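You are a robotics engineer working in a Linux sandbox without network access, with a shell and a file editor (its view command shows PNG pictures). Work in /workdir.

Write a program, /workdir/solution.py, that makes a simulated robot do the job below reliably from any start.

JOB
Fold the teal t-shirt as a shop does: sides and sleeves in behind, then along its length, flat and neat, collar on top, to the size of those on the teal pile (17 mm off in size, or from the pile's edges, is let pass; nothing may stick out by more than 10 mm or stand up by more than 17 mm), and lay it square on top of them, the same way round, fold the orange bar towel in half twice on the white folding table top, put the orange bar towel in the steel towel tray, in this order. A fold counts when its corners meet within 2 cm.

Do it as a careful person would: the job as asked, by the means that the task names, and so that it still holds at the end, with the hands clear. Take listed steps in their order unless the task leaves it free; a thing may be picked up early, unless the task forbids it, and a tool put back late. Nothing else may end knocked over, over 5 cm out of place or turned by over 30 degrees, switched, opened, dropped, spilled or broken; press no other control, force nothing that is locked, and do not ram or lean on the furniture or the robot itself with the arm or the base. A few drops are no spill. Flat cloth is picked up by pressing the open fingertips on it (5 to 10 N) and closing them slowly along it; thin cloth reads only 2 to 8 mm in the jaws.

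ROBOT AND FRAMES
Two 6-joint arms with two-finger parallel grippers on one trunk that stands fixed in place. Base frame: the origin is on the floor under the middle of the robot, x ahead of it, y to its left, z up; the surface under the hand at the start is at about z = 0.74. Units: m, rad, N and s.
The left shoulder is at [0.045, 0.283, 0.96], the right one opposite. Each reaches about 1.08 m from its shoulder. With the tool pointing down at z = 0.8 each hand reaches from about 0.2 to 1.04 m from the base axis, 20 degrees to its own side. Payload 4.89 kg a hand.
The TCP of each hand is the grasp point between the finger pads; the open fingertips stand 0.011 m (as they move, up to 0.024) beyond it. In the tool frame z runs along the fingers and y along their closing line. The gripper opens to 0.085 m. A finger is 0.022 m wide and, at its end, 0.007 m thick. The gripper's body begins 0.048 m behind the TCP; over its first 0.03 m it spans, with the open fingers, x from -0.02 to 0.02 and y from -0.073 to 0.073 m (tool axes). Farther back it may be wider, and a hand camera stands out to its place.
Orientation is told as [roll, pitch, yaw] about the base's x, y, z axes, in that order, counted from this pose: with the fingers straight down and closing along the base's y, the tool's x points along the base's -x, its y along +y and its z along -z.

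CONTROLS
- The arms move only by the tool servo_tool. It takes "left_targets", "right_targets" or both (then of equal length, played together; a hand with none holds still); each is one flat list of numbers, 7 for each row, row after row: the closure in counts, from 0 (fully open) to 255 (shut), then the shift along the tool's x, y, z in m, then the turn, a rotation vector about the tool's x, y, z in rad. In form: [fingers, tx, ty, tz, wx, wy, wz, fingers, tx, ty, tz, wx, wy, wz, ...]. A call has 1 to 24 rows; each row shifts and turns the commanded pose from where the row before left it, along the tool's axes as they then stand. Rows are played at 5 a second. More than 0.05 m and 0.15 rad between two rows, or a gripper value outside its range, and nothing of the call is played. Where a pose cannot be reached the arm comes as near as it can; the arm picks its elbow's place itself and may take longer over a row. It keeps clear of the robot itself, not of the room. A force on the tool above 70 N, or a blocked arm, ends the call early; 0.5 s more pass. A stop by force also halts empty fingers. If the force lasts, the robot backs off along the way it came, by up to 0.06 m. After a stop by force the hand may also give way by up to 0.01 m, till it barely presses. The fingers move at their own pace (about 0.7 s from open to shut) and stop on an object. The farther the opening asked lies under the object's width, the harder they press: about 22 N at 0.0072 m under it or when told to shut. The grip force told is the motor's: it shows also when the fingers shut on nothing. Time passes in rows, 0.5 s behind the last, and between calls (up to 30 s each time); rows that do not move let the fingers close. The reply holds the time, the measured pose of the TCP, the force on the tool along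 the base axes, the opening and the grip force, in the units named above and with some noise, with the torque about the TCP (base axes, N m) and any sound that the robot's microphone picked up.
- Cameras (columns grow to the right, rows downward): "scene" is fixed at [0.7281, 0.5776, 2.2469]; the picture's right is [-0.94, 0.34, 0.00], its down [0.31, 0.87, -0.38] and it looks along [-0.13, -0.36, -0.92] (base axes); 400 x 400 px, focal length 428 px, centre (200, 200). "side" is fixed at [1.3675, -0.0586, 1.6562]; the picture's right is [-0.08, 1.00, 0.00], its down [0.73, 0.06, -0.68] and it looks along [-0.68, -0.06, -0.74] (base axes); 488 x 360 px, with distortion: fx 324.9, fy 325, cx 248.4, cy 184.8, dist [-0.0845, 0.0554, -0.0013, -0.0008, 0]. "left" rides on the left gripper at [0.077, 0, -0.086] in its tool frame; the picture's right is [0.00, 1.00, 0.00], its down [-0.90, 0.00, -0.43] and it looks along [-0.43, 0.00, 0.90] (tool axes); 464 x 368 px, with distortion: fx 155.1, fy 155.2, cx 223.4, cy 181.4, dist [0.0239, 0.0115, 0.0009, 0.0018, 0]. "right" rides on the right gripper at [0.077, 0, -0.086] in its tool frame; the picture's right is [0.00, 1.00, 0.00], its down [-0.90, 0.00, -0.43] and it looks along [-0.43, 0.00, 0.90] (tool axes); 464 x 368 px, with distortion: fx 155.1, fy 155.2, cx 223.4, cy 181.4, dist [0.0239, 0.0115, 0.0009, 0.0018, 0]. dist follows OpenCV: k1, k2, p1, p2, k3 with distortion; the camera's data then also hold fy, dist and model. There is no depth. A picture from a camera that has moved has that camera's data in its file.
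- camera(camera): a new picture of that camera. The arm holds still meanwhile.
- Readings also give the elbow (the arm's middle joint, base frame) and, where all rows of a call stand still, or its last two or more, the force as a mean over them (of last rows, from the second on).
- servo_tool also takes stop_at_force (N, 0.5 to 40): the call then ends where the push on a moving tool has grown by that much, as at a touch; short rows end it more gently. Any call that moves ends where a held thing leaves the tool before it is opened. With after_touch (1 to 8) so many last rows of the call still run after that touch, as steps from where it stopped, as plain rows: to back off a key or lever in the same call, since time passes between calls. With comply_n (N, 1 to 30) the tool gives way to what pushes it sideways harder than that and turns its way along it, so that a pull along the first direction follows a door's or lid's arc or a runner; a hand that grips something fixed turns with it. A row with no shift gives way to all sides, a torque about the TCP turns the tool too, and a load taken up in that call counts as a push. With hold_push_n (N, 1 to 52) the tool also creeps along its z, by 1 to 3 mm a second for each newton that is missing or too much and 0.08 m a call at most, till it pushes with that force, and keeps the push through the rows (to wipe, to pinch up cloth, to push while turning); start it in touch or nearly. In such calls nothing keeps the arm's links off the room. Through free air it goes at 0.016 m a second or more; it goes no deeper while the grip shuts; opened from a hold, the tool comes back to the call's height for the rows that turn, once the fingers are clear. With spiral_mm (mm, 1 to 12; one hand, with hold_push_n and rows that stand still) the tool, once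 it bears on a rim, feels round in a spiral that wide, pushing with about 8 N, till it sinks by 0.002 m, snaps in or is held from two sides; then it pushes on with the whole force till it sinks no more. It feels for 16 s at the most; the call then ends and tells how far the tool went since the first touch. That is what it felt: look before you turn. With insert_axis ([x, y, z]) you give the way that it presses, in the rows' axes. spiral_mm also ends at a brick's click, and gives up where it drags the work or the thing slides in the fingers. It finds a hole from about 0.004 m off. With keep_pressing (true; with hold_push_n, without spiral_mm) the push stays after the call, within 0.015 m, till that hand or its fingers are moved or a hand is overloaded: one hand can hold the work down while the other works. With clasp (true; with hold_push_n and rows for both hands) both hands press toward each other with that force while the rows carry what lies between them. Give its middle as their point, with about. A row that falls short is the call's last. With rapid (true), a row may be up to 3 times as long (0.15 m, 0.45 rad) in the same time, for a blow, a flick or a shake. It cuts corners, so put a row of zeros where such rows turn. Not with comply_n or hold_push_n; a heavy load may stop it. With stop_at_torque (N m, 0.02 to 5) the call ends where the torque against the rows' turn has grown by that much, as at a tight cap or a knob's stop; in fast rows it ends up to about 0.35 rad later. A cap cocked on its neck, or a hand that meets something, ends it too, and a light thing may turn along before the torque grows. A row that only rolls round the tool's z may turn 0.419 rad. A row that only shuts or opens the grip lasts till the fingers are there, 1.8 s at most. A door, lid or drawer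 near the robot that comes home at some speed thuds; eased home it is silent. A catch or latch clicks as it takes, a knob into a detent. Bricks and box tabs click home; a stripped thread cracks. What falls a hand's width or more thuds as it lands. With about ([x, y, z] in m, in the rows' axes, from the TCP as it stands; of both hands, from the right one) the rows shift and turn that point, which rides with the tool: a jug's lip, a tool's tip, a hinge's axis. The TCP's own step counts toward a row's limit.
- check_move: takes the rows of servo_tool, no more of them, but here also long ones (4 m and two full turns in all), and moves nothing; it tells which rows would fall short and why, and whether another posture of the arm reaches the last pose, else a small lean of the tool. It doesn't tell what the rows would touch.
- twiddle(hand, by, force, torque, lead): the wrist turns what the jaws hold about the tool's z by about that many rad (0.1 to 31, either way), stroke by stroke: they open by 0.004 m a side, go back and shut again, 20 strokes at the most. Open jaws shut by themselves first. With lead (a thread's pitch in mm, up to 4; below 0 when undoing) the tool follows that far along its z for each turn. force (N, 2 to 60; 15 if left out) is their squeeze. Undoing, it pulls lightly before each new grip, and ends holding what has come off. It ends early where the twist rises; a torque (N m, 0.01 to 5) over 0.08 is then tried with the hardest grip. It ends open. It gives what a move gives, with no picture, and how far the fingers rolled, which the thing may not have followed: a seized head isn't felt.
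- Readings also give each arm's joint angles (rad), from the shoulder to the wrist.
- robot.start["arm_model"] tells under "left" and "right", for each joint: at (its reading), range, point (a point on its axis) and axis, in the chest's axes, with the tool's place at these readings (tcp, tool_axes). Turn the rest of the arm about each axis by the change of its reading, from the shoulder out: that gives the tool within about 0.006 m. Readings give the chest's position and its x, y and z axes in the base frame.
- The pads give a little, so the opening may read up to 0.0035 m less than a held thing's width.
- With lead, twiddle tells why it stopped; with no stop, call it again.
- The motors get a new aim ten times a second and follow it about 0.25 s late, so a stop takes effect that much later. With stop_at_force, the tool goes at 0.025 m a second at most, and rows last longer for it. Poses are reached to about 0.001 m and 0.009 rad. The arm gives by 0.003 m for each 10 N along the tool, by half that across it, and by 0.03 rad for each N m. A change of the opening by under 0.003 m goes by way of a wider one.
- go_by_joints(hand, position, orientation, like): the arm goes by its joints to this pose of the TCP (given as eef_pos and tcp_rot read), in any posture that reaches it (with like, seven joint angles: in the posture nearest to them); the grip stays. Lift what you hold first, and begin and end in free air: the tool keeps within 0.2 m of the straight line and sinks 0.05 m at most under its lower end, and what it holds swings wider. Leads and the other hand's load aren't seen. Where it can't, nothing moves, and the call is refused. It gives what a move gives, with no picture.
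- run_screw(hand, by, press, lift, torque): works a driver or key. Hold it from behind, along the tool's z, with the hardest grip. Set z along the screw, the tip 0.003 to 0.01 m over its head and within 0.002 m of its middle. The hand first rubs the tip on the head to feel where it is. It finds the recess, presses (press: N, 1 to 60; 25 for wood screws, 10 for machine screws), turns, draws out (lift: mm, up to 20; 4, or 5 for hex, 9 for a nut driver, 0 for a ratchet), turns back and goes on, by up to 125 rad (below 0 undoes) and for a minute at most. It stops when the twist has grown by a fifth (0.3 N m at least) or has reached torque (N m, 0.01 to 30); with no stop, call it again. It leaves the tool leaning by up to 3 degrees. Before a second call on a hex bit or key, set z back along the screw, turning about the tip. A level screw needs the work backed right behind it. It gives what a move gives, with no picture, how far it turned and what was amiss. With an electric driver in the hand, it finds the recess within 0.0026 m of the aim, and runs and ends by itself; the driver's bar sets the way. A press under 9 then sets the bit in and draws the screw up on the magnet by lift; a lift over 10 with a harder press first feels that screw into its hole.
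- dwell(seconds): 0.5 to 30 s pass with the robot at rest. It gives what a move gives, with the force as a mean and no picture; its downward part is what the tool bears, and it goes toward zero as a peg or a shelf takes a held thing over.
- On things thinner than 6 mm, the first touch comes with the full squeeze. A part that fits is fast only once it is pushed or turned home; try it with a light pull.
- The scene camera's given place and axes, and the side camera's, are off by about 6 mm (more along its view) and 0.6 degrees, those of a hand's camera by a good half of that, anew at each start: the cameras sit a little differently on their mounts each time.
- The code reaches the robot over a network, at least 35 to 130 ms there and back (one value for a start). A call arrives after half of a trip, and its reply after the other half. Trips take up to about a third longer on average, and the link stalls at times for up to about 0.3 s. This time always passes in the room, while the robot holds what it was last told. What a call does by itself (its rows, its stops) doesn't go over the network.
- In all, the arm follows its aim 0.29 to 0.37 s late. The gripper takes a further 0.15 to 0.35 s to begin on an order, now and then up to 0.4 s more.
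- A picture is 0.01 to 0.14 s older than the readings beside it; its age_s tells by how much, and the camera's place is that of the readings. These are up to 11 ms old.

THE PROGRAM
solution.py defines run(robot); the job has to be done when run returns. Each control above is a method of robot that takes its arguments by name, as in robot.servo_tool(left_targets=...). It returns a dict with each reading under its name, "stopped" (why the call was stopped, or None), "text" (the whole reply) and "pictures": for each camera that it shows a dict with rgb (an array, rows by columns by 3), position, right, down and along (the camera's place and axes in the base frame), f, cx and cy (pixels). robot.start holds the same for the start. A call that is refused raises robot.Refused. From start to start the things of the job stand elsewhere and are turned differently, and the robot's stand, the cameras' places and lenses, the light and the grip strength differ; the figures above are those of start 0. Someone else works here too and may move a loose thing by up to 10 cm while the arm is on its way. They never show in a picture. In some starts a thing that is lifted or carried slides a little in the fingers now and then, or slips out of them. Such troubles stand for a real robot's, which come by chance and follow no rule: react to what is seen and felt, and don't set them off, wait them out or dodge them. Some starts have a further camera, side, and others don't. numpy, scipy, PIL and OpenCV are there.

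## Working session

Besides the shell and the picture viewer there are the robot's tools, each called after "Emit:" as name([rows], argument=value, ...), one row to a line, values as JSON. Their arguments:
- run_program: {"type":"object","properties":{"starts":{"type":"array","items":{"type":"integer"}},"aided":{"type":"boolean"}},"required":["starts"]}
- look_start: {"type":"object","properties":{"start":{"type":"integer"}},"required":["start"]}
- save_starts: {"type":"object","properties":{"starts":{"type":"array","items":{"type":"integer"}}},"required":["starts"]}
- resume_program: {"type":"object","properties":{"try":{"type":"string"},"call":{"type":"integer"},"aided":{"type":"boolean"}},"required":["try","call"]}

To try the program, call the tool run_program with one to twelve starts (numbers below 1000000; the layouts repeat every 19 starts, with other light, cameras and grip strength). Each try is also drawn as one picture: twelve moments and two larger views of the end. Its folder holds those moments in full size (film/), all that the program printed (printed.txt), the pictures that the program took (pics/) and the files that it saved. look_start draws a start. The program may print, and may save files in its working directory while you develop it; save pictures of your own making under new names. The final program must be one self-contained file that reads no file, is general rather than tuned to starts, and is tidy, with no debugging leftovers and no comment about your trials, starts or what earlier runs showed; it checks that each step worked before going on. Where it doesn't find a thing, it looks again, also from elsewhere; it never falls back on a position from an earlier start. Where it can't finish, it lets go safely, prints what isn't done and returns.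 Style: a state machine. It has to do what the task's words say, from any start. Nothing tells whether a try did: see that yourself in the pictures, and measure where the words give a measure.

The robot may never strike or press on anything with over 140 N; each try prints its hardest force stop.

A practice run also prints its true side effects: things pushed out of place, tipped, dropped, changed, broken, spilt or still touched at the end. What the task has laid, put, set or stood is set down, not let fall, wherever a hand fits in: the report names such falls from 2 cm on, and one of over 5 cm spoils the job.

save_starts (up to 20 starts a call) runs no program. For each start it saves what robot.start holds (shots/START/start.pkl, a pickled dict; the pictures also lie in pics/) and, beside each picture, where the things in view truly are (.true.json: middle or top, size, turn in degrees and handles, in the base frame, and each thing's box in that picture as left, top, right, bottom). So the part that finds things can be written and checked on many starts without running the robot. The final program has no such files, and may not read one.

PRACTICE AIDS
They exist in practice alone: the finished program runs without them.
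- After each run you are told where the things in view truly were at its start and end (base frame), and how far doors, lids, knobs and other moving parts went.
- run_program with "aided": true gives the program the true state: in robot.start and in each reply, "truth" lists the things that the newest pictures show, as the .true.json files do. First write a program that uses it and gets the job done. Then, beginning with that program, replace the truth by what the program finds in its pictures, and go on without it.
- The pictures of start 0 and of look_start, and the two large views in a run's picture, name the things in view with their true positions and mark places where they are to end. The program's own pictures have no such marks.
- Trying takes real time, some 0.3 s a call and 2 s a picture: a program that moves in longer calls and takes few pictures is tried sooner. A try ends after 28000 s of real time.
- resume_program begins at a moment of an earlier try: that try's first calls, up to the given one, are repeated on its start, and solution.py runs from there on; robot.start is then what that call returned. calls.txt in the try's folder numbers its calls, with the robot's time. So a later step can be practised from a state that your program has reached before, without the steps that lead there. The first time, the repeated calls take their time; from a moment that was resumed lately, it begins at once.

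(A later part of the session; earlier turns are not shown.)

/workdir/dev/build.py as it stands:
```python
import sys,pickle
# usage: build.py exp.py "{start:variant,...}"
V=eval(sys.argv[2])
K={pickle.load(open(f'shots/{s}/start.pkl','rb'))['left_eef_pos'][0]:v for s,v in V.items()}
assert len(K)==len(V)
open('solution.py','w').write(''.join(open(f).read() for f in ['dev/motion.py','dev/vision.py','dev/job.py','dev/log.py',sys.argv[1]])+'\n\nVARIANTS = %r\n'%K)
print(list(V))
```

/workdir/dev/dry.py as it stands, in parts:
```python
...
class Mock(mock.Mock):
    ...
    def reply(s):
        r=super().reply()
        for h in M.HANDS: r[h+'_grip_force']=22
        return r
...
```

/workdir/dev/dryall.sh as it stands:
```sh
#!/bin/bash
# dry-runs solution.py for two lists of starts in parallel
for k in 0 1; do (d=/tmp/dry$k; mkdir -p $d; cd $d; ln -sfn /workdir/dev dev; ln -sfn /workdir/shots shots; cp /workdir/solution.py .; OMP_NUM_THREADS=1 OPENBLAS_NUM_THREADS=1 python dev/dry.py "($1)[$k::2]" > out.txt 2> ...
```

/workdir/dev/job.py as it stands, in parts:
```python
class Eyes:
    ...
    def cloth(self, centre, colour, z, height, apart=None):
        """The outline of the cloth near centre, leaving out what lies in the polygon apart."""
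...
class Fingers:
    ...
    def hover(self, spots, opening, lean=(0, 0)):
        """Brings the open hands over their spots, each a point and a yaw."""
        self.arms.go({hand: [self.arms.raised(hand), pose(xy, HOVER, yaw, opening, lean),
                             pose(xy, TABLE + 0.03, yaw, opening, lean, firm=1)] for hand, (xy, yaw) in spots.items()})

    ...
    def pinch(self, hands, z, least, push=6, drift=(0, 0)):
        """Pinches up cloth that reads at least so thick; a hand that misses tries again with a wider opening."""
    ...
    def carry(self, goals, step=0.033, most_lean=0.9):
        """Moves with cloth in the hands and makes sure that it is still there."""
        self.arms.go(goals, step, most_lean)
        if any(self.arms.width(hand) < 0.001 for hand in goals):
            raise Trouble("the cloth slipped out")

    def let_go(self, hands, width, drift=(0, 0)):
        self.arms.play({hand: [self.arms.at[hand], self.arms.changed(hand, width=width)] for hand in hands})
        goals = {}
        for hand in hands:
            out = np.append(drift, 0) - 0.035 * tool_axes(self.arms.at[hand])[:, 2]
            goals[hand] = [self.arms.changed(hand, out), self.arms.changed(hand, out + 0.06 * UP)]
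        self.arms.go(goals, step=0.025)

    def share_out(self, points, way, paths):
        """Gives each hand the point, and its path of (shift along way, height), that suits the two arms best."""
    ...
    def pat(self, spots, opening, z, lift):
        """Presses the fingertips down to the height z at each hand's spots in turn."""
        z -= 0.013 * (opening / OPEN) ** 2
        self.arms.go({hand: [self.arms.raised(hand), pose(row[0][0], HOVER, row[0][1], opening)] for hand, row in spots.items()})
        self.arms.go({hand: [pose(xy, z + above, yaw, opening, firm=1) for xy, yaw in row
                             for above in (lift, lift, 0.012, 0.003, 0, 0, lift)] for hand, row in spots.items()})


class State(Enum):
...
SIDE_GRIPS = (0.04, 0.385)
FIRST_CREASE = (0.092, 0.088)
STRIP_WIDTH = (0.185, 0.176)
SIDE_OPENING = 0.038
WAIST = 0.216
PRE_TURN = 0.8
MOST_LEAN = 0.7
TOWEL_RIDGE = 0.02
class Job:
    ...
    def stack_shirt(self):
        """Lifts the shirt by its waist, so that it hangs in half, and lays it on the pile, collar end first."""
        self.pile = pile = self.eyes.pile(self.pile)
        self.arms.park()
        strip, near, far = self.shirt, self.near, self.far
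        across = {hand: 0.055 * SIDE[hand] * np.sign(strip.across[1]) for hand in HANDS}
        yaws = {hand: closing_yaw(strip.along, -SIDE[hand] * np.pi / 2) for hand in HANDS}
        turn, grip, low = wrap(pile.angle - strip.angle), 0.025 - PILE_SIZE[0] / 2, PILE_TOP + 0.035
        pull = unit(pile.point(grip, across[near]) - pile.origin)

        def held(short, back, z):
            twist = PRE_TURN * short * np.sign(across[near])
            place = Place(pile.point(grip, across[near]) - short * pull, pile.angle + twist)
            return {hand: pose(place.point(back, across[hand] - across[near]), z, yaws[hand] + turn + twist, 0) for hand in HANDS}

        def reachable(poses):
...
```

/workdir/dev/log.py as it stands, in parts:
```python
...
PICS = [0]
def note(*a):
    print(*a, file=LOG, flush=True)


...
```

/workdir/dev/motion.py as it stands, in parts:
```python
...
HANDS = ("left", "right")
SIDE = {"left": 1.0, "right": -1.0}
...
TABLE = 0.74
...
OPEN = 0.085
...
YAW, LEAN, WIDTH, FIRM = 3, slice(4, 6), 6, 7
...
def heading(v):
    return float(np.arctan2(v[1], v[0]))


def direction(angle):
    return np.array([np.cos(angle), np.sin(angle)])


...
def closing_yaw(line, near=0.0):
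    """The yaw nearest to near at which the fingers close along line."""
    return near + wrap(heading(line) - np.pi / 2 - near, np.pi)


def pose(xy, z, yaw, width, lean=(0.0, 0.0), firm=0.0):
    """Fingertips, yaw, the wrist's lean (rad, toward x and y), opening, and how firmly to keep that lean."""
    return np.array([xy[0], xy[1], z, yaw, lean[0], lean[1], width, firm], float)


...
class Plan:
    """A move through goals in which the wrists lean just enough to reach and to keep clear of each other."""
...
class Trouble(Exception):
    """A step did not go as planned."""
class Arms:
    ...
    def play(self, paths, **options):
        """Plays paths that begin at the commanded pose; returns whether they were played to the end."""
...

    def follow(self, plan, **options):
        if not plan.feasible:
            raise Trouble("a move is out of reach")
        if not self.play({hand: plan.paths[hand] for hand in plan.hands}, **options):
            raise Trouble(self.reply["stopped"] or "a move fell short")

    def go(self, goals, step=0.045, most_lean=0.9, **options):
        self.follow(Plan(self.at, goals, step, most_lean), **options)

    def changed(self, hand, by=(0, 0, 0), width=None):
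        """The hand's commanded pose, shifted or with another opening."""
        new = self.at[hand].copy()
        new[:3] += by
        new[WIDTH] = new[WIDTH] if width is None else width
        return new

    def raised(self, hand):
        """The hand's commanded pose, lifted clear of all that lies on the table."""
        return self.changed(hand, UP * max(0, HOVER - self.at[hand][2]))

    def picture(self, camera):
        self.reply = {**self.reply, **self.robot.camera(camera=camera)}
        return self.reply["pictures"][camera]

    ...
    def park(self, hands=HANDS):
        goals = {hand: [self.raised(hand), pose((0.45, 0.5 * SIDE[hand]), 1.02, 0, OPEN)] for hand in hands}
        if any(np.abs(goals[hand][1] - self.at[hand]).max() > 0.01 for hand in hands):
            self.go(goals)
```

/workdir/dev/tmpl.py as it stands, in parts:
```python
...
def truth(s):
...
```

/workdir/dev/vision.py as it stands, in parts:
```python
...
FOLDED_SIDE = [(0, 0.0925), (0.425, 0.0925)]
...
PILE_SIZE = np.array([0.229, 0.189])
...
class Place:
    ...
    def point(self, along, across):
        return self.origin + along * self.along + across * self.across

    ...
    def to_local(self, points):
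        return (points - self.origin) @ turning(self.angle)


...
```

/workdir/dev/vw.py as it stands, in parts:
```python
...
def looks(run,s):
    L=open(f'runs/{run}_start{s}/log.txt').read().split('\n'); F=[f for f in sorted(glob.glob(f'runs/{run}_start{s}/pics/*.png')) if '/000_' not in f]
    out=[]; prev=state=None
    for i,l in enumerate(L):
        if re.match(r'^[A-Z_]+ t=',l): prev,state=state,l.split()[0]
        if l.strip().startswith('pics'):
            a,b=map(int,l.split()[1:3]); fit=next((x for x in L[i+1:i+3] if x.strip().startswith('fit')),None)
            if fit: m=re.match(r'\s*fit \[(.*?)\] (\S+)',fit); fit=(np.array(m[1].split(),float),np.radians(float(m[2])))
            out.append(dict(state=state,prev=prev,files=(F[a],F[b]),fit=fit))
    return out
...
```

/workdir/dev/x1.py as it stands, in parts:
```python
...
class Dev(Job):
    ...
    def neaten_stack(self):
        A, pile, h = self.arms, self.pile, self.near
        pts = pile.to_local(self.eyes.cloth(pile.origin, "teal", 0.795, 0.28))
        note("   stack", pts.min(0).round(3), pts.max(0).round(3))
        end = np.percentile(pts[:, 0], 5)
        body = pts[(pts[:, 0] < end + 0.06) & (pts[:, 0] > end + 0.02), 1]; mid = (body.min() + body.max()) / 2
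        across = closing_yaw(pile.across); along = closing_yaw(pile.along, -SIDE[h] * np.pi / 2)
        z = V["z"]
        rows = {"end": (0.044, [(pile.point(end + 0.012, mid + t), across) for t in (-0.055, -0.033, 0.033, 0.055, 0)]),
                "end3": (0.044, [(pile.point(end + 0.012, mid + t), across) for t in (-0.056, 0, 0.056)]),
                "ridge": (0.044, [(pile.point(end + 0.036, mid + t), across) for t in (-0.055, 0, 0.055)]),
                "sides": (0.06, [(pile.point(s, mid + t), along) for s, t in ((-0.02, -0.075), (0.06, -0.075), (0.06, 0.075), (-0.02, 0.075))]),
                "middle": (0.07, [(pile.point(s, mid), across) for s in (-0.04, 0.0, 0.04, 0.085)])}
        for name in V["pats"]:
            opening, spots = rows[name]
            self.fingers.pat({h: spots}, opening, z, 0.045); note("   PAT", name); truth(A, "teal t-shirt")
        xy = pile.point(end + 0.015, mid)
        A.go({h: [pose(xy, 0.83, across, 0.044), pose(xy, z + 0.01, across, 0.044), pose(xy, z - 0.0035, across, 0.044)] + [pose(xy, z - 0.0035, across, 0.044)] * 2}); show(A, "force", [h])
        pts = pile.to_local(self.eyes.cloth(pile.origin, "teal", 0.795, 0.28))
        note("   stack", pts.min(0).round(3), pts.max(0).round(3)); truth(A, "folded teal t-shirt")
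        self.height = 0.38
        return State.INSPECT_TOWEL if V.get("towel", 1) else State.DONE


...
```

```bash
cd /workdir; grep -h "CUT\|TROUBLE" runs/010_start*/log.txt | cut -c1-260 | head; python - <<'E'
import re
s=open('dev/motion.py').read()
old=s[s.index("    def follow(self, plan"):s.index("    def changed(self")]
new='''    def go(self, goals, step=0.045, most_lean=0.9, **options):
        """Moves through the goals; open hands go on when cloth that they merely brushed is told to have left them."""
        for _ in range(3):
            plan = Plan(self.at, goals, step, most_lean)
            if not plan.feasible:
                raise Trouble("a move is out of reach")
            if self.play({hand: plan.paths[hand] for hand in goals}, **options):
                return
            if "left the tool" not in (self.reply["stopped"] or "") or any(self.at[hand][WIDTH] == 0 for hand in goals):
                break
        raise Trouble(self.reply["stopped"] or "a move fell short")

'''
s=s.replace(old,new); open('dev/motion.py','w').write(s)
E
cat > dev/x2.py <<'E'


def profile(A, h, centre, d, tag):
    yaw = heading(d)
    up = pose(centre - 0.2 * d, 0.9, yaw, OPEN); down = pose(centre - 0.13 * d, 0.835, yaw, OPEN, -0.85 * d)
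    try:
        A.go({h: [A.raised(h), up]})
    except Trouble:
        return
    A.play({h: [A.at[h], down]}); note("   profile", tag, PICS[0]); A.picture(h); A.play({h: [A.at[h], up]})


class Dev(Job):
    def fold_under(self, points, way, paths, opening, least, top=1):
        A = self.arms
        A.park()
        spots, goals = self.fingers.share_out(points, way, paths)
        self.fingers.hover(spots, opening)
        self.fingers.pinch(HANDS, TABLE + 0.002, least)
        h = min(spots, key=lambda h: np.linalg.norm(spots[h][0] - points[1]))
        self.fingers.carry({k: g[:top + 1] for k, g in goals.items()})
        note("   liftpic", PICS[0]); A.picture(h)
        self.fingers.carry({k: [0.45 * g[top] + 0.55 * g[top + 1]] for k, g in goals.items()})
        A.picture(h)
        self.fingers.carry({k: g[top + 1:] for k, g in goals.items()})
        self.fingers.let_go(HANDS, 0.02, 0.01 * way)

    def fold_first_side(self):
        side = -np.sign(self.shirt.across @ (self.pile.origin - self.shirt.origin))
        way = side * self.shirt.across
        points = [self.shirt.point(along, side * across) for along, across in zip(SIDE_GRIPS, FIRST_CREASE)]
        h = V.get("h1")
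        path = [(-0.02, 0.07), (-0.07, h), (h - 0.1, 0.035), (h - 0.07, 0.03)] if h else [(-0.02, 0.08), (-0.09, 0.175), (0.06, 0.035), (0.09, 0.03)]
        self.fold_under(points, way, [path, path], SIDE_OPENING, 0.0024)
        self.shirt_at, self.height = self.shirt.point(0.22, side * 0.03), 0.42
        return State.INSPECT_SHIRT

    def fold_second_side(self):
        side, ridge = self.folded_side, SIDE_OPENING / 2
        edge = self.shirt.edge(1, side * FOLDED_SIDE[0][1], (0.03, 0.4))
        points = [self.shirt.point(along, edge(along) - side * width) for along, width in zip(SIDE_GRIPS, STRIP_WIDTH)]
        h = V.get("h2")
        if h:
            paths = [[(-ridge - 0.015, 0.06), (-ridge - 0.05, h), (-ridge - h, h), (-ridge - 0.02, 0.033), (-ridge + 0.002, 0.03)]] * 2
        else:
            paths = [[(width - ridge) * direction(angle) - (width, 0) for angle in np.radians([22, 45, 68, 90])]
                     + [(-ridge - 0.02, 0.033), (-ridge + 0.002, 0.03)] for width in STRIP_WIDTH]
        self.fold_under(points, -side * self.shirt.across, paths, SIDE_OPENING, 0.0024, 2 if h else 3)
        self.shirt_at, self.height = self.shirt.point(0.22, 0), 0.3
        return State.INSPECT_SHIRT

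    def press_creases(self):
        self.pressed = True
        return State.STACK_SHIRT

    def neaten_stack(self):
        A, pile, h = self.arms, self.pile, self.near
        pts = pile.to_local(self.eyes.cloth(pile.origin, "teal", 0.795, 0.28))
        note("   stack", pts.min(0).round(3), pts.max(0).round(3))
        d = pile.across * np.sign(pile.across[1]) * SIDE[h]
        profile(A, h, pile.origin, d, "before")
        end = np.percentile(pts[:, 0], 5)
        body = pts[(pts[:, 0] < end + 0.06) & (pts[:, 0] > end + 0.02), 1]; mid = (body.min() + body.max()) / 2
        yaw = closing_yaw(pile.across)
        groups = [[(0.013, t) for t in (-0.03, -0.01, 0.01, 0.03)] + [(0.038, t) for t in (0.023, 0, -0.023)],
                  [(0.07, -0.03), (0.07, 0.03), (0.095, 0), (0.115, 0.03), (0.115, -0.03)],
                  [(0.14, 0), (0.16, -0.03), (0.16, 0.03), (0.19, 0.03), (0.19, -0.03)]]
        for g in groups:
            self.fingers.pat({h: [(pile.point(end + s, mid + t), yaw) for s, t in g]}, OPEN, 0.787, 0.045); truth(A, "teal t-shirt")
        profile(A, h, pile.origin, d, "after")
        pts = pile.to_local(self.eyes.cloth(pile.origin, "teal", 0.795, 0.28))
        note("   stack", pts.min(0).round(3), pts.max(0).round(3)); truth(A, "folded teal t-shirt")
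        return State.DONE


E
sed -n '/^def run/,$p' dev/x1.py >> dev/x2.py
python - <<'E'
s=open('/workdir/dev/job.py').read()
s=s.replace("across = {hand: 0.055 * SIDE","across = {hand: WAIST_GRIP * SIDE").replace("WAIST = 0.216\n","WAIST = 0.216\nWAIST_GRIP = 0.055\n").replace("0.025 - PILE_SIZE[0] / 2","0.032 - PILE_SIZE[0] / 2")
open('/workdir/dev/job.py','w').write(s)
E
cat > /tmp/v.txt <<'E'
{0:dict(FIRST_CREASE=(0.086,0.088),STRIP_WIDTH=(0.168,0.176),WAIST_GRIP=0.038),
 5:dict(FIRST_CREASE=(0.086,0.088),STRIP_WIDTH=(0.168,0.176),WAIST_GRIP=0.038),
 14:dict(FIRST_CREASE=(0.086,0.094),STRIP_WIDTH=(0.168,0.186),WAIST_GRIP=0.038),
 7:dict(FIRST_CREASE=(0.086,0.094),STRIP_WIDTH=(0.168,0.186),WAIST_GRIP=0.055),
 2:dict(FIRST_CREASE=(0.086,0.087),STRIP_WIDTH=(0.168,0.172),WAIST_GRIP=0.055,h1=0.115,h2=0.115),
 10:dict(FIRST_CREASE=(0.086,0.087),STRIP_WIDTH=(0.168,0.172),WAIST_GRIP=0.055,h1=0.115,h2=0.115),
 16:dict(FIRST_CREASE=(0.086,0.087),STRIP_WIDTH=(0.168,0.172),WAIST_GRIP=0.038,h1=0.115,h2=0.115),
 3:dict(FIRST_CREASE=(0.086,0.087),STRIP_WIDTH=(0.168,0.172),WAIST_GRIP=0.038,h1=0.115,h2=0.115),
 6:dict(FIRST_CREASE=(0.086,0.087),STRIP_WIDTH=(0.168,0.172),WAIST_GRIP=0.055,h1=0.095,h2=0.095),
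 1:dict(FIRST_CREASE=(0.086,0.087),STRIP_WIDTH=(0.168,0.172),WAIST_GRIP=0.055,h1=0.095,h2=0.095),
 4:dict(FIRST_CREASE=(0.086,0.087),STRIP_WIDTH=(0.168,0.172),WAIST_GRIP=0.038,h1=0.095,h2=0.095),
 17:dict(FIRST_CREASE=(0.086,0.087),STRIP_WIDTH=(0.168,0.172),WAIST_GRIP=0.038,h1=0.095,h2=0.095)}
E
python dev/build.py dev/x2.py "$(cat /tmp/v.txt)"; time dev/dryall.sh "[0,5,14,7,2,10,16,3,6,1,4,17]"
```

```text
   CUT time: 244.2 left_eef_pos: [0.7391, 0.3304, 0.8455] left_tcp_rot: [0.011, -0.003, -1.07] left_wrist_force: [0.3, 0.5, -1.1] left_moment: [0.01, 0.03, 0.01] left_grip_width: 0.0601 left_grip_force: 0.0  t=244.2 real=2738 stopped in row 3 (left hand): the 
   TROUBLE stopped in row 3 (left hand): the held thing left the tool; the commanded pose is now the measured one t=244.2 real=2738 stopped in row 3 (left hand): the held thing left the tool; the commanded pose is now the measured one | l [0.739, 0.33, 0.822, 
   CUT time: 192.9 left_eef_pos: [0.4522, 0.4983, 1.0432] left_tcp_rot: [0.0, 0.002, -0.009] left_wrist_force: [-0.9, -0.4, 0.5] left_moment: [0.06, -0.08, -0.05] left_grip_width: 0.0852 left_grip_force: 0.1 t=192.9 real=2103 stopped in row 4 (right hand): the
   TROUBLE stopped in row 4 (right hand): the held thing left the tool; the commanded pose is now the measured one t=192.9 real=2103 stopped in row 4 (right hand): the held thing left the tool; the commanded pose is now the measured one | l [0.452, 0.498, 1.01
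   CUT time: 248.3 left_eef_pos: [0.7698, 0.3053, 0.8422] left_tcp_rot: [0.01, -0.002, -1.54] left_wrist_force: [-1.0, -0.6, 1.6] left_moment: [0.04, -0.04, 0.01] left_grip_width: 0.0602 left_grip_force: 0.0 t=248.3 real=2663 stopped in row 4 (left hand): the 
   TROUBLE stopped in row 4 (left hand): the held thing left the tool; the commanded pose is now the measured one t=248.3 real=2663 stopped in row 4 (left hand): the held thing left the tool; the commanded pose is now the measured one | l [0.77, 0.305, 0.818, 
   CUT time: 257.9 left_eef_pos: [0.7188, 0.3343, 0.847] left_tcp_rot: [0.01, 0.003, -1.698] left_wrist_force: [-0.7, -0.1, -0.6] left_moment: [0.05, -0.03, 0.01] left_grip_width: 0.0604 left_grip_force: 0.1 t=257.9 real=2589 stopped in row 4 (left hand): the 
   TROUBLE stopped in row 4 (left hand): the held thing left the tool; the commanded pose is now the measured one t=257.9 real=2589 stopped in row 4 (left hand): the held thing left the tool; the commanded pose is now the measured one | l [0.719, 0.334, 0.823,
   CUT time: 419.4 left_eef_pos: [0.5329, -0.034, 0.7666] left_tcp_rot: [-0.099, -0.002, 1.508] left_wrist_force: [0.0, 0.3, 1.3] left_moment: [-0.01, -0.02, 0.01] left_grip_width: 0.0154 left_grip_force: 0. t=419.4 real=3004 stopped in row 10 (left hand): the
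[0, 5, 14, 7, 2, 10, 16, 3, 6, 1, 4, 17]
START 0 calls 68 sim 187 cpu 12
MOCK tight 0.4162380179780668 [array([0.00264331]), array([0.20642978])]
MOCK tight 0.4124090997363262 [array([-0.00339027]), array([0.20642978])]
MOCK tight 0.4075785465120466 [array([-0.00937619]), array([0.20642978])]
MOCK tight 0.4009256680336555 [array([-0.01548934]), array([0.20642978])]
MOCK tight 0.3954373097260764 [array([-0.02201184]), array([0.20642978])]
MOCK tight 0.40092578654784505 [array([-0.01548915]), array([0.20642978])]
MOCK tight 0.4075784147072091 [array([-0.0093763]), array([0.20642978])]
MOCK tight 0.4124088908662842 [array([-0.00339057]), array([0.20642978])]
MOCK tight 0.4162379113214185 [array([0.00264323]), array([0.20642978])]
MOCK tight 0.4162372002099387 [array([0.00264971]), array([0.20642978])]
MOCK tight 0.41240989608441003 [array([-0.00338395]), array([0.20642978])]
MOCK tight 0.40757977802983725 [array([-0.00936996]), array([0.20642978])]
MOCK tight 0.4009268666293916 [array([-0.01548321]), array([0.20642978])]
MOCK tight 0.395438484511099 [array([-0.02200583]), array([0.20642978])]
MOCK tight 0.4009269851445829 [array([-0.01548303]), array([0.20642978])]
MOCK tight 0.4075796462241953 [array([-0.00937007]), array([0.20642978])]
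MOCK tight 0.41240968721441507 [array([-0.00338425]), array([0.20642978])]
MOCK tight 0.41623709353017446 [array([0.00264963]), array([0.20642978])]
START 14 calls 68 sim 188 cpu 12
MOCK tight 0.395443841891157 [array([0.00206246]), array([0.20643606])]
MOCK tight 0.39086124374870135 [array([-0.00572664]), array([0.20643606])]
MOCK tight 0.3954439082786376 [array([0.00206266]), array([0.20643606])]
MOCK tight 0.39544467668075123 [array([0.00206335]), array([0.20643606])]
MOCK tight 0.39086230675452893 [array([-0.00572571]), array([0.20643606])]
MOCK tight 0.395444743075569 [array([0.00206356]), array([0.20643606])]
START 2 calls 68 sim 186 cpu 14
START 16 calls 67 sim 182 cpu 11
START 6 calls 68 sim 185 cpu 10
START 4 calls 67 sim 180 cpu 10
START 5 calls 65 sim 182 cpu 10
START 7 calls 64 sim 181 cpu 9
START 10 calls 64 sim 179 cpu 10
START 3 calls 68 sim 186 cpu 11
START 1 calls 64 sim 179 cpu 9
START 17 calls 68 sim 184 cpu 11
real	1m11.617s
user	2m4.243s
sys	0m8.113s
```

```bash
cd /workdir; sed -i 's/^    yaw = heading(d)$/    yaw = heading(d); centre = np.minimum(centre, (0.81, 9))/' dev/x2.py; python dev/build.py dev/x2.py "$(cat /tmp/v.txt)"
```

```text
[0, 5, 14, 7, 2, 10, 16, 3, 6, 1, 4, 17]
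```

Emit:
run_program(starts=[0,5,14,7,2,10,16,3,6,1,4,17], aided=true)

```text
start 0: the program ran to its end; ended at 262 s after 96 calls; force stops 0; side effects: none; picture: runs/011_start0/film.png
truly, at the start (base frame, m): teal t-shirt middle [0.689, 0.05, 0.742]; orange bar towel middle [0.774, -0.39, 0.741]; white folding table top top [0.62, 0.05, 0.74], turned 90.0 degrees; towel tray top [0.432, 0.435, 0.744], turned -90.0 degrees; folded teal t-shirt middle [0.74, 0.412, 0.771], turned 119.0 degrees; folded teal t-shirt middle [0.738, 0.423, 0.75], turned 116.0 degrees; steel towel tray middle [0.432, 0.435, 0.75], turned -90.0 degrees
truly, at the end (base frame, m): teal t-shirt middle [0.743, 0.416, 0.792]; orange bar towel middle [0.774, -0.39, 0.741]; white folding table top top [0.62, 0.05, 0.74], turned 90.0 degrees; towel tray top [0.432, 0.435, 0.744], turned -90.0 degrees; folded teal t-shirt middle [0.74, 0.412, 0.771], turned 119.0 degrees; folded teal t-shirt middle [0.738, 0.423, 0.75], turned 116.0 degrees; steel towel tray middle [0.432, 0.435, 0.75], turned -90.0 degrees

start 5: the program ran to its end; ended at 233 s after 90 calls; force stops 0; side effects: none; picture: runs/011_start5/film.png
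truly, at the start (base frame, m): teal t-shirt middle [0.661, -0.05, 0.742]; orange bar towel middle [0.595, 0.401, 0.741]; white folding table top top [0.73, -0.05, 0.74], turned -90.0 degrees; towel tray top [0.915, -0.502, 0.744], turned -8.0 degrees; folded teal t-shirt middle [0.569, -0.418, 0.771], turned -104.0 degrees; folded teal t-shirt middle [0.565, -0.428, 0.75], turned -106.0 degrees
truly, at the end (base frame, m): teal t-shirt middle [0.557, -0.415, 0.792]; orange bar towel middle [0.595, 0.401, 0.741]; white folding table top top [0.73, -0.05, 0.74], turned -90.0 degrees; towel tray top [0.915, -0.502, 0.744], turned -8.0 degrees; folded teal t-shirt middle [0.569, -0.418, 0.771], turned -104.0 degrees; folded teal t-shirt middle [0.565, -0.428, 0.75], turned -106.0 degrees; steel towel tray middle [0.915, -0.502, 0.75], turned -8.0 degrees

start 14: the program ran to its end; ended at 243 s after 93 calls; force stops 0; side effects: none; picture: runs/011_start14/film.png
truly, at the start (base frame, m): teal t-shirt middle [0.739, -0.001, 0.742]; orange bar towel middle [0.775, -0.437, 0.741]; white folding table top top [0.67, 0.0, 0.74], turned 90.0 degrees; towel tray top [0.553, 0.425, 0.744], turned 3.0 degrees; folded teal t-shirt middle [0.873, 0.297, 0.771], turned 91.0 degrees; steel towel tray middle [0.553, 0.425, 0.75], turned 3.0 degrees; folded teal t-shirt middle [0.874, 0.306, 0.75], turned 88.0 degrees
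truly, at the end (base frame, m): teal t-shirt middle [0.882, 0.301, 0.792]; orange bar towel middle [0.775, -0.437, 0.741]; white folding table top top [0.67, 0.0, 0.74], turned 90.0 degrees; towel tray top [0.553, 0.425, 0.744], turned 3.0 degrees; folded teal t-shirt middle [0.873, 0.297, 0.771], turned 91.0 degrees; folded teal t-shirt middle [0.874, 0.306, 0.75], turned 88.0 degrees; steel towel tray middle [0.553, 0.425, 0.75], turned 3.0 degrees

start 7: the program ran to its end; ended at 235 s after 90 calls; force stops 0; side effects: none; picture: runs/011_start7/film.png
truly, at the start (base frame, m): teal t-shirt middle [0.661, -0.05, 0.742]; orange bar towel middle [0.634, 0.403, 0.741]; white folding table top top [0.73, -0.05, 0.74], turned -90.0 degrees; towel tray top [0.846, -0.523, 0.744], turned 116.0 degrees; folded teal t-shirt middle [0.549, -0.399, 0.771], turned -81.0 degrees; folded teal t-shirt middle [0.551, -0.402, 0.75], turned -84.0 degrees
truly, at the end (base frame, m): teal t-shirt middle [0.543, -0.404, 0.793]; orange bar towel middle [0.634, 0.403, 0.741]; white folding table top top [0.73, -0.05, 0.74], turned -90.0 degrees; towel tray top [0.846, -0.523, 0.744], turned 116.0 degrees; folded teal t-shirt middle [0.549, -0.399, 0.771], turned -81.0 degrees; folded teal t-shirt middle [0.551, -0.402, 0.75], turned -84.0 degrees; steel towel tray middle [0.846, -0.523, 0.75], turned 116.0 degrees

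start 2: the program ran to its end; ended at 241 s after 92 calls; force stops 0; side effects: none; picture: runs/011_start2/film.png
truly, at the start (base frame, m): teal t-shirt middle [0.739, -0.05, 0.742]; orange bar towel middle [0.785, -0.514, 0.741]; white folding table top top [0.67, -0.05, 0.74], turned 90.0 degrees; towel tray top [0.543, 0.374, 0.744], turned 8.0 degrees; folded teal t-shirt middle [0.834, 0.295, 0.771], turned 94.0 degrees; folded teal t-shirt middle [0.832, 0.301, 0.75], turned 92.0 degrees; steel towel tray middle [0.543, 0.374, 0.75], turned 8.0 degrees
truly, at the end (base frame, m): teal t-shirt middle [0.832, 0.289, 0.792]; orange bar towel middle [0.785, -0.514, 0.741]; white folding table top top [0.67, -0.05, 0.74], turned 90.0 degrees; towel tray top [0.543, 0.374, 0.744], turned 8.0 degrees; folded teal t-shirt middle [0.834, 0.295, 0.771], turned 94.0 degrees; folded teal t-shirt middle [0.832, 0.301, 0.75], turned 92.0 degrees; steel towel tray middle [0.543, 0.374, 0.75], turned 8.0 degrees

start 10: the program ran to its end; ended at 230 s after 89 calls; force stops 0; side effects: none; picture: runs/011_start10/film.png
truly, at the start (base frame, m): teal t-shirt middle [0.661, -0.05, 0.742]; orange bar towel middle [0.637, 0.411, 0.741]; white folding table top top [0.73, -0.05, 0.74], turned -90.0 degrees; towel tray top [0.906, -0.454, 0.744], turned 64.0 degrees; folded teal t-shirt middle [0.565, -0.38, 0.771], turned -75.0 degrees; folded teal t-shirt middle [0.567, -0.383, 0.75], turned -77.0 degrees
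truly, at the end (base frame, m): teal t-shirt middle [0.553, -0.387, 0.793]; orange bar towel middle [0.637, 0.411, 0.741]; white folding table top top [0.73, -0.05, 0.74], turned -90.0 degrees; towel tray top [0.906, -0.454, 0.744], turned 64.0 degrees; folded teal t-shirt middle [0.565, -0.38, 0.771], turned -75.0 degrees; folded teal t-shirt middle [0.567, -0.383, 0.75], turned -77.0 degrees; steel towel tray middle [0.906, -0.454, 0.75], turned 64.0 degrees

start 16: the program ran to its end; ended at 238 s after 92 calls; force stops 0; side effects: none; picture: runs/011_start16/film.png
truly, at the start (base frame, m): teal t-shirt middle [0.689, 0.099, 0.742]; orange bar towel middle [0.759, -0.352, 0.741]; white folding table top top [0.62, 0.1, 0.74], turned 90.0 degrees; towel tray top [0.45, 0.551, 0.744], turned 95.0 degrees; folded teal t-shirt middle [0.78, 0.473, 0.771], turned 92.0 degrees; folded teal t-shirt middle [0.78, 0.481, 0.75], turned 90.0 degrees
truly, at the end (base frame, m): teal t-shirt middle [0.787, 0.472, 0.792]; orange bar towel middle [0.759, -0.352, 0.741]; white folding table top top [0.62, 0.1, 0.74], turned 90.0 degrees; towel tray top [0.45, 0.551, 0.744], turned 95.0 degrees; folded teal t-shirt middle [0.802, 0.48, 0.771], turned 90.0 degrees; folded teal t-shirt middle [0.784, 0.482, 0.75], turned 89.0 degrees; steel towel tray middle [0.45, 0.551, 0.75], turned 95.0 degrees

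start 3: the program ran to its end; ended at 252 s after 93 calls; force stops 0; side effects: none; picture: runs/011_start3/film.png
truly, at the start (base frame, m): teal t-shirt middle [0.689, -0.001, 0.742]; orange bar towel middle [0.755, -0.452, 0.741]; white folding table top top [0.62, 0.0, 0.74], turned 90.0 degrees; towel tray top [0.516, 0.42, 0.744], turned 166.0 degrees; steel towel tray middle [0.516, 0.42, 0.75], turned 166.0 degrees
truly, at the end (base frame, m): teal t-shirt middle [0.824, 0.387, 0.792]; orange bar towel middle [0.755, -0.452, 0.741]; white folding table top top [0.62, 0.0, 0.74], turned 90.0 degrees; towel tray top [0.516, 0.42, 0.744], turned 166.0 degrees; folded teal t-shirt middle [0.819, 0.381, 0.771], turned 91.0 degrees; folded teal t-shirt middle [0.819, 0.389, 0.75], turned 88.0 degrees; steel towel tray middle [0.516, 0.42, 0.75], turned 166.0 degrees

start 6: the program ran to its end; ended at 252 s after 97 calls; force stops 0; side effects: none; picture: runs/011_start6/film.png
truly, at the start (base frame, m): teal t-shirt middle [0.689, 0.05, 0.742]; orange bar towel middle [0.761, -0.377, 0.741]; white folding table top top [0.62, 0.05, 0.74], turned 90.0 degrees; towel tray top [0.437, 0.504, 0.744], turned 108.0 degrees; folded teal t-shirt middle [0.774, 0.404, 0.771], turned 82.0 degrees; folded teal t-shirt middle [0.777, 0.418, 0.75], turned 80.0 degrees; steel towel tray middle [0.437, 0.504, 0.75], turned 108.0 degrees
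truly, at the end (base frame, m): teal t-shirt middle [0.771, 0.398, 0.791]; orange bar towel middle [0.761, -0.377, 0.741]; white folding table top top [0.62, 0.05, 0.74], turned 90.0 degrees; towel tray top [0.437, 0.504, 0.744], turned 108.0 degrees; folded teal t-shirt middle [0.774, 0.404, 0.771], turned 82.0 degrees; folded teal t-shirt middle [0.777, 0.418, 0.75], turned 80.0 degrees; steel towel tray middle [0.437, 0.504, 0.75], turned 108.0 degrees

start 1: the program ran to its end; ended at 244 s after 93 calls; force stops 0; side effects: none; picture: runs/011_start1/film.png
truly, at the start (base frame, m): teal t-shirt middle [0.661, -0.05, 0.742]; orange bar towel middle [0.619, 0.413, 0.741]; white folding table top top [0.73, -0.05, 0.74], turned -90.0 degrees; towel tray top [0.885, -0.49, 0.744], turned 56.0 degrees; folded teal t-shirt middle [0.581, -0.372, 0.771], turned -100.0 degrees; folded teal t-shirt middle [0.577, -0.384, 0.75], turned -103.0 degrees
truly, at the end (base frame, m): teal t-shirt middle [0.571, -0.372, 0.793]; orange bar towel middle [0.619, 0.413, 0.741]; white folding table top top [0.73, -0.05, 0.74], turned -90.0 degrees; towel tray top [0.885, -0.49, 0.744], turned 56.0 degrees; folded teal t-shirt middle [0.581, -0.372, 0.771], turned -100.0 degrees; folded teal t-shirt middle [0.577, -0.384, 0.75], turned -103.0 degrees; steel towel tray middle [0.885, -0.49, 0.75], turned 56.0 degrees

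start 4: the program ran to its end; ended at 249 s after 97 calls; force stops 0; side effects: none; picture: runs/011_start4/film.png
truly, at the start (base frame, m): teal t-shirt middle [0.639, 0.1, 0.742]; orange bar towel middle [0.689, -0.357, 0.741]; white folding table top top [0.57, 0.1, 0.74], turned 90.0 degrees; towel tray top [0.428, 0.576, 0.744], turned 92.0 degrees; folded teal t-shirt middle [0.697, 0.438, 0.771], turned 79.0 degrees; folded teal t-shirt middle [0.7, 0.449, 0.75], turned 76.0 degrees
truly, at the end (base frame, m): teal t-shirt middle [0.704, 0.437, 0.793]; orange bar towel middle [0.689, -0.357, 0.741]; white folding table top top [0.57, 0.1, 0.74], turned 90.0 degrees; towel tray top [0.428, 0.576, 0.744], turned 92.0 degrees; folded teal t-shirt middle [0.697, 0.438, 0.771], turned 79.0 degrees; folded teal t-shirt middle [0.7, 0.449, 0.75], turned 76.0 degrees; steel towel tray middle [0.428, 0.576, 0.75], turned 92.0 degrees

start 17: the program ran to its end; ended at 247 s after 96 calls; force stops 0; side effects: none; picture: runs/011_start17/film.png
truly, at the start (base frame, m): teal t-shirt middle [0.689, 0.0, 0.742]; orange bar towel middle [0.748, -0.466, 0.741]; white folding table top top [0.62, 0.0, 0.74], turned 90.0 degrees; towel tray top [0.506, 0.403, 0.744], turned -175.0 degrees; folded teal t-shirt middle [0.813, 0.322, 0.771], turned 91.0 degrees; folded teal t-shirt middle [0.814, 0.33, 0.75], turned 88.0 degrees; steel towel tray middle [0.506, 0.403, 0.75], turned -175.0 degrees
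truly, at the end (base frame, m): teal t-shirt middle [0.82, 0.324, 0.792]; orange bar towel middle [0.748, -0.466, 0.741]; white folding table top top [0.62, 0.0, 0.74], turned 90.0 degrees; towel tray top [0.506, 0.403, 0.744], turned -175.0 degrees; folded teal t-shirt middle [0.813, 0.322, 0.771], turned 91.0 degrees; folded teal t-shirt middle [0.814, 0.33, 0.75], turned 88.0 degrees; steel towel tray middle [0.506, 0.403, 0.75], turned -175.0 degrees
```

```bash
cd /workdir; cat > dev/st.sh <<'E'
#!/bin/bash
r=$1; shift
for s in $@; do echo "$s $(head -1 runs/${r}_start$s/log.txt | tr -d "{}' " | cut -c1-150)"; grep "TRUTH teal\|  stack\|TROUBLE\|CUT" runs/${r}_start$s/log.txt | sed -e 's/TRUTH teal t \[[^,]*,[^,]*, \([^]]*\)\] \[\[.*\]\]/\1/' | cut -c1-70| tr -d '\n'; echo; done
E
chmod +x dev/st.sh; dev/st.sh 011 0 5 14 7 2 10 16 3 6 1 4 17; python dev/vw.py 011 "[0, 5, 14, 7, 2, 10, 16, 3, 6, 1, 4, 17]" NEATEN_STACK:0,NEATEN_STACK:1 6
```

```text
0 FIRST_CREASE:(0.086,0.088),STRIP_WIDTH:(0.168,0.176),WAIST_GRIP:0.038
   0.742 0.748   0.745 0.765   0.747 0.765   0.794 0.815   stack [-0.111 -0.102] [0.123 0.093]   0.793 0.811   0.793 0.81   0.792 0.809   0.792 0.809   stack [-0.114 -0.102] [0.121 0.094]
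5 FIRST_CREASE:(0.086,0.088),STRIP_WIDTH:(0.168,0.176),WAIST_GRIP:0.038
   0.742 0.748   0.744 0.761   0.747 0.762   0.798 0.827   stack [-0.115 -0.102] [0.111 0.099]   0.795 0.819   0.793 0.813   0.792 0.812   0.792 0.812   stack [-0.117 -0.104] [0.114 0.101]
14 FIRST_CREASE:(0.086,0.094),STRIP_WIDTH:(0.168,0.186),WAIST_GRIP:0.038
   0.742 0.748   0.744 0.762   0.747 0.764   0.794 0.822   stack [-0.116 -0.113] [0.118 0.104]   0.793 0.816   0.792 0.814   0.792 0.813   0.792 0.813   stack [-0.119 -0.111] [0.116 0.105]
7 FIRST_CREASE:(0.086,0.094),STRIP_WIDTH:(0.168,0.186),WAIST_GRIP:0.055
   0.742 0.748   0.745 0.768   0.747 0.762   0.799 0.826   stack [-0.115 -0.108] [0.114 0.098]   0.798 0.826   0.794 0.817   0.793 0.814   0.793 0.814   stack [-0.114 -0.108] [0.118 0.094]
2 FIRST_CREASE:(0.086,0.087),STRIP_WIDTH:(0.168,0.172),WAIST_GRIP:0.055,h1:0.115,h2:0.115
   0.742 0.748   0.745 0.762   0.748 0.772   0.797 0.823   stack [-0.104 -0.101] [0.122 0.103]   0.795 0.821   0.793 0.815   0.792 0.812   0.792 0.812   stack [-0.105 -0.101] [0.122 0.1  ]
10 FIRST_CREASE:(0.086,0.087),STRIP_WIDTH:(0.168,0.172),WAIST_GRIP:0.055,h1:0.115,h2:0.115
   0.742 0.748   0.745 0.76   0.748 0.77   0.797 0.822   stack [-0.115 -0.098] [0.117 0.091]   0.795 0.817   0.794 0.813   0.793 0.81   0.793 0.81   stack [-0.117 -0.099] [0.12  0.089]
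16 FIRST_CREASE:(0.086,0.087),STRIP_WIDTH:(0.168,0.172),WAIST_GRIP:0.038,h1:0.115,h2:0.115
   0.742 0.748   0.745 0.76   0.748 0.769   0.794 0.823   stack [-0.12  -0.099] [0.108 0.096]   0.793 0.816   0.792 0.814   0.792 0.812   0.792 0.812   stack [-0.12  -0.101] [0.106 0.095]
3 FIRST_CREASE:(0.086,0.087),STRIP_WIDTH:(0.168,0.172),WAIST_GRIP:0.038,h1:0.115,h2:0.115
   0.742 0.748   0.745 0.761   0.748 0.772   0.794 0.816   stack [-0.118 -0.118] [0.123 0.099]   0.793 0.815   0.792 0.813   0.792 0.811   0.792 0.811   stack [-0.117 -0.121] [0.121 0.099]
6 FIRST_CREASE:(0.086,0.087),STRIP_WIDTH:(0.168,0.172),WAIST_GRIP:0.055,h1:0.095,h2:0.095
   0.742 0.748   0.745 0.762   0.747 0.765   0.796 0.822   stack [-0.102 -0.104] [0.126 0.11 ]   0.794 0.816   0.792 0.813   0.791 0.812   0.791 0.812   stack [-0.108 -0.104] [0.124 0.11 ]
1 FIRST_CREASE:(0.086,0.087),STRIP_WIDTH:(0.168,0.172),WAIST_GRIP:0.055,h1:0.095,h2:0.095
   0.742 0.748   0.745 0.761   0.747 0.764   0.798 0.827   stack [-0.111 -0.101] [0.117 0.094]   0.795 0.821   0.793 0.815   0.793 0.811   0.793 0.811   stack [-0.113 -0.101] [0.118 0.095]
4 FIRST_CREASE:(0.086,0.087),STRIP_WIDTH:(0.168,0.172),WAIST_GRIP:0.038,h1:0.095,h2:0.095
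   0.742 0.748   0.745 0.762   0.747 0.761   0.798 0.824   stack [-0.115 -0.1  ] [0.121 0.093]   0.795 0.821   0.794 0.817   0.793 0.812   0.793 0.812   stack [-0.116 -0.101] [0.122 0.09 ]
17 FIRST_CREASE:(0.086,0.087),STRIP_WIDTH:(0.168,0.172),WAIST_GRIP:0.038,h1:0.095,h2:0.095
   0.742 0.748   0.745 0.762   0.747 0.766   0.796 0.821   stack [-0.114 -0.106] [0.124 0.097]   0.794 0.82   0.792 0.812   0.792 0.812   0.792 0.812   stack [-0.115 -0.108] [0.124 0.096]
```

View /workdir/dev/o.png

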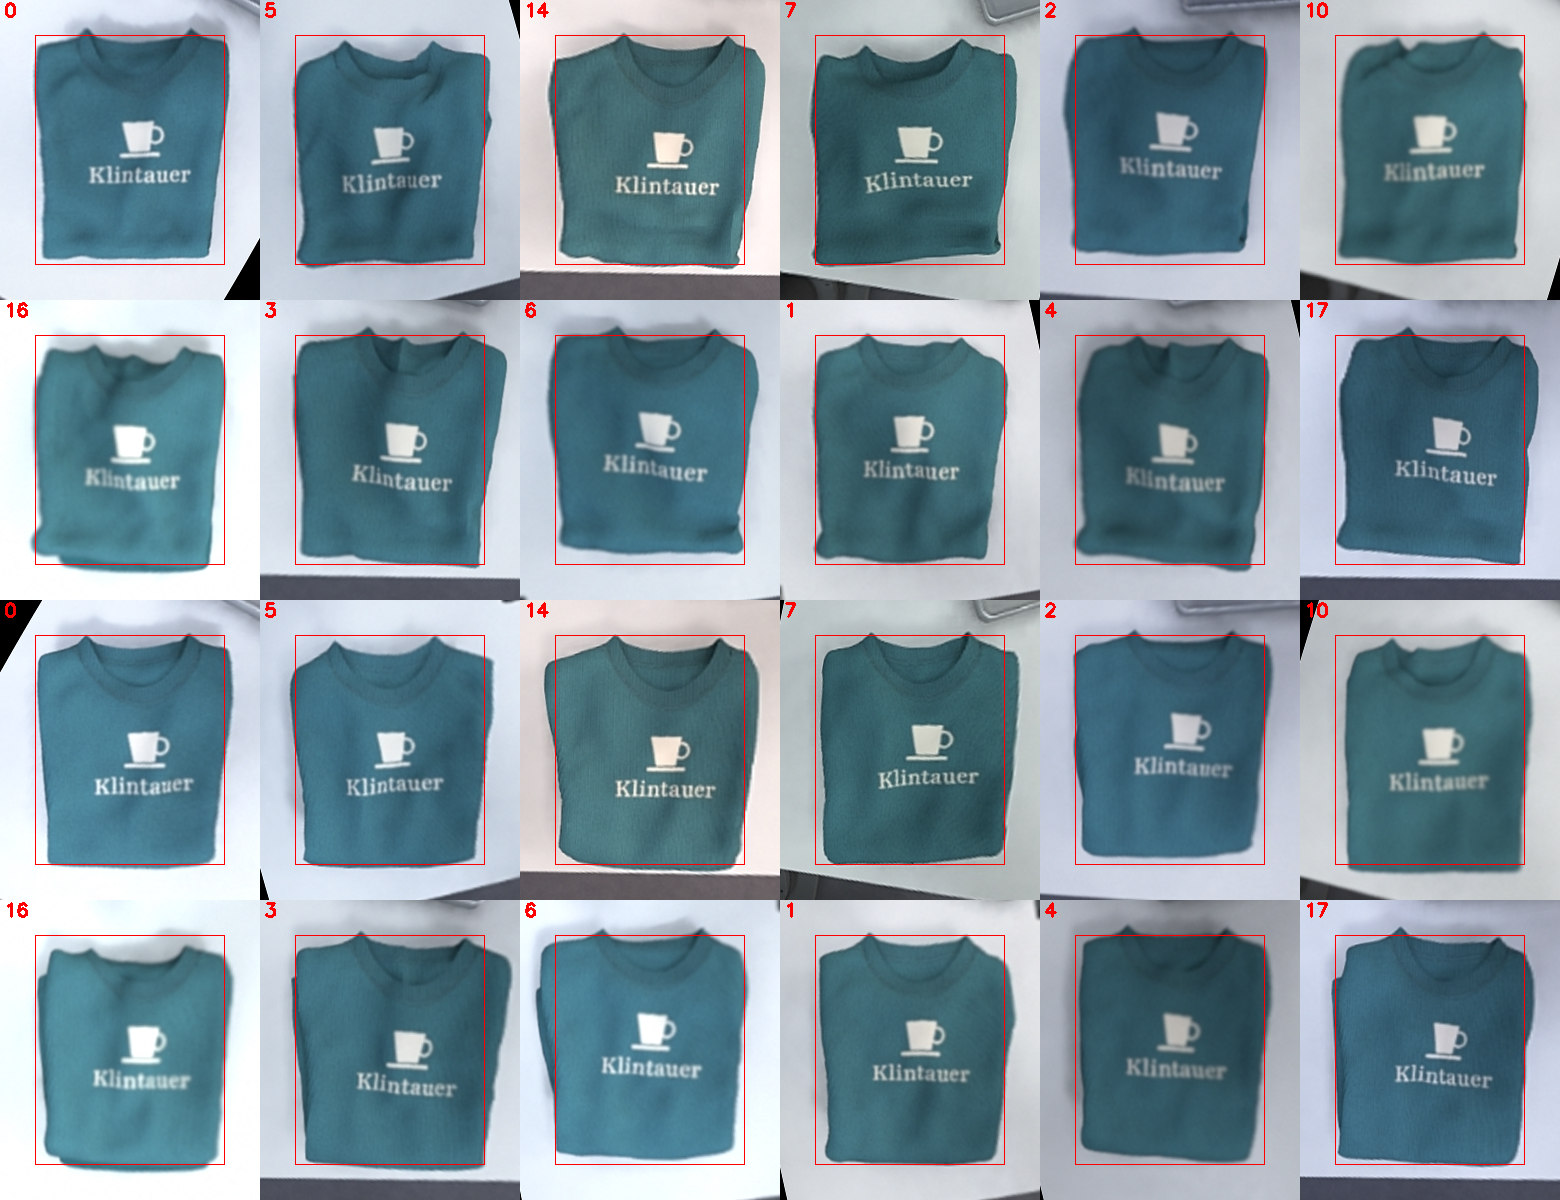

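```bash
cd /workdir; cat > dev/tag.py <<'E'
"""tag.py RUN starts tag k n cols scale [flip]: montage of the n pictures from the k-th logged tag"""
import sys,glob,subprocess,cv2,numpy as np
run=sys.argv[1]; S=eval(sys.argv[2]); tag=sys.argv[3]; ks=eval(sys.argv[4]); n=int(sys.argv[5]); cols=int(sys.argv[6]); sc=float(sys.argv[7]); crop=eval(sys.argv[8]) if len(sys.argv)>8 else None
ims=[]
for s in S:
    F=[f for f in sorted(glob.glob(f'runs/{run}_start{s}/pics/*.png')) if '/000_' not in f]
    L=[int(l.split()[-1]) for l in open(f'runs/{run}_start{s}/log.txt') if l.strip().startswith(tag)]
    for k in ks:
        for j in range(n):
            im=cv2.imread(F[L[k]+j]) if k<len(L) else np.zeros((368,464,3),np.uint8)
            if crop: im=im[crop[0]:crop[1],crop[2]:crop[3]]
            if tag=='profile': im=im[::-1,::-1]
            im=cv2.resize(im,None,fx=sc,fy=sc,interpolation=cv2.INTER_CUBIC); cv2.putText(im,f'{s}:{k}.{j}',(4,16),0,0.6,(0,0,255),2); ims.append(im)
while len(ims)%cols: ims.append(ims[0]*0)
cv2.imwrite('dev/o.png',np.vstack([np.hstack(ims[i:i+cols]) for i in range(0,len(ims),cols)]))
E
python dev/tag.py 011 "[0,14,2,16,3,6,4,17]" liftpic "[0,1]" 2 8 0.9 "(30,250,100,360)"; cp dev/o.png dev/o0.png; python dev/tag.py 011 "[0, 5, 14, 7, 2, 10, 16, 3, 6, 1, 4, 17]" profile "[0,1]" 1 4 1.6 "(110,240,80,370)"; grep -A12 STACK_SHIRT runs/011_start16/log.txt | cut -c1-250
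```

```text
STACK_SHIRT t=110.3
   pile [0.7821 0.4727] -177.9
   TRUTH folded [0.78, 0.473, 0.771] 92.0 
   TRUTH folded [0.78, 0.481, 0.75] 90.0 
   gathered t=135.4 real=1123  | l [0.712, 0.076, 0.746, -1.468, -0.022, 0.198] w16.3 f2 Fz7.4 | r [0.717, 0.003, 0.746, 1.675, 0.021, -0.198] w16.5 f1 Fz6.7
   shut t=148.2 real=1476  | l [0.712, 0.077, 0.748, -1.468, -0.022, 0.198] w6.8 f18 Fz1.0 | r [0.717, 0.002, 0.746, 1.677, 0.018, -0.199] w6.7 f36 Fz8.0
   carried t=153.6 real=1648  | l [0.533, 0.473, 1.031, -1.63, -0.004, 0.089] w6.4 f17 Fz-0.4 | r [0.526, 0.398, 1.03, 1.513, -0.127, -0.314] w6.7 f35 Fz-0.5
   carried t=157.3 real=1768  | l [0.76, 0.458, 0.816, -1.63, 0.0, 0.005] w6.4 f17 Fz1.3 | r [0.75, 0.385, 0.817, 1.51, -0.429, -0.542] w6.0 f34 Fz-0.9
   carried t=164.3 real=2026  | l [0.866, 0.513, 0.816, -1.538, -0.0, -0.0] w6.4 f16 Fz0.5
NEATEN_STACK t=167.4
   pics 16 17
   TRUTH teal t [0.787, 0.473, 0.794] [[0.676, 0.568, 0.783], [0.678, 0.387, 0.79], [0.879, 0.389, 0.804], [0.883, 0.556, 0.809]] 0.823
   stack [-0.12  -0.099] [0.108 0.096]
```

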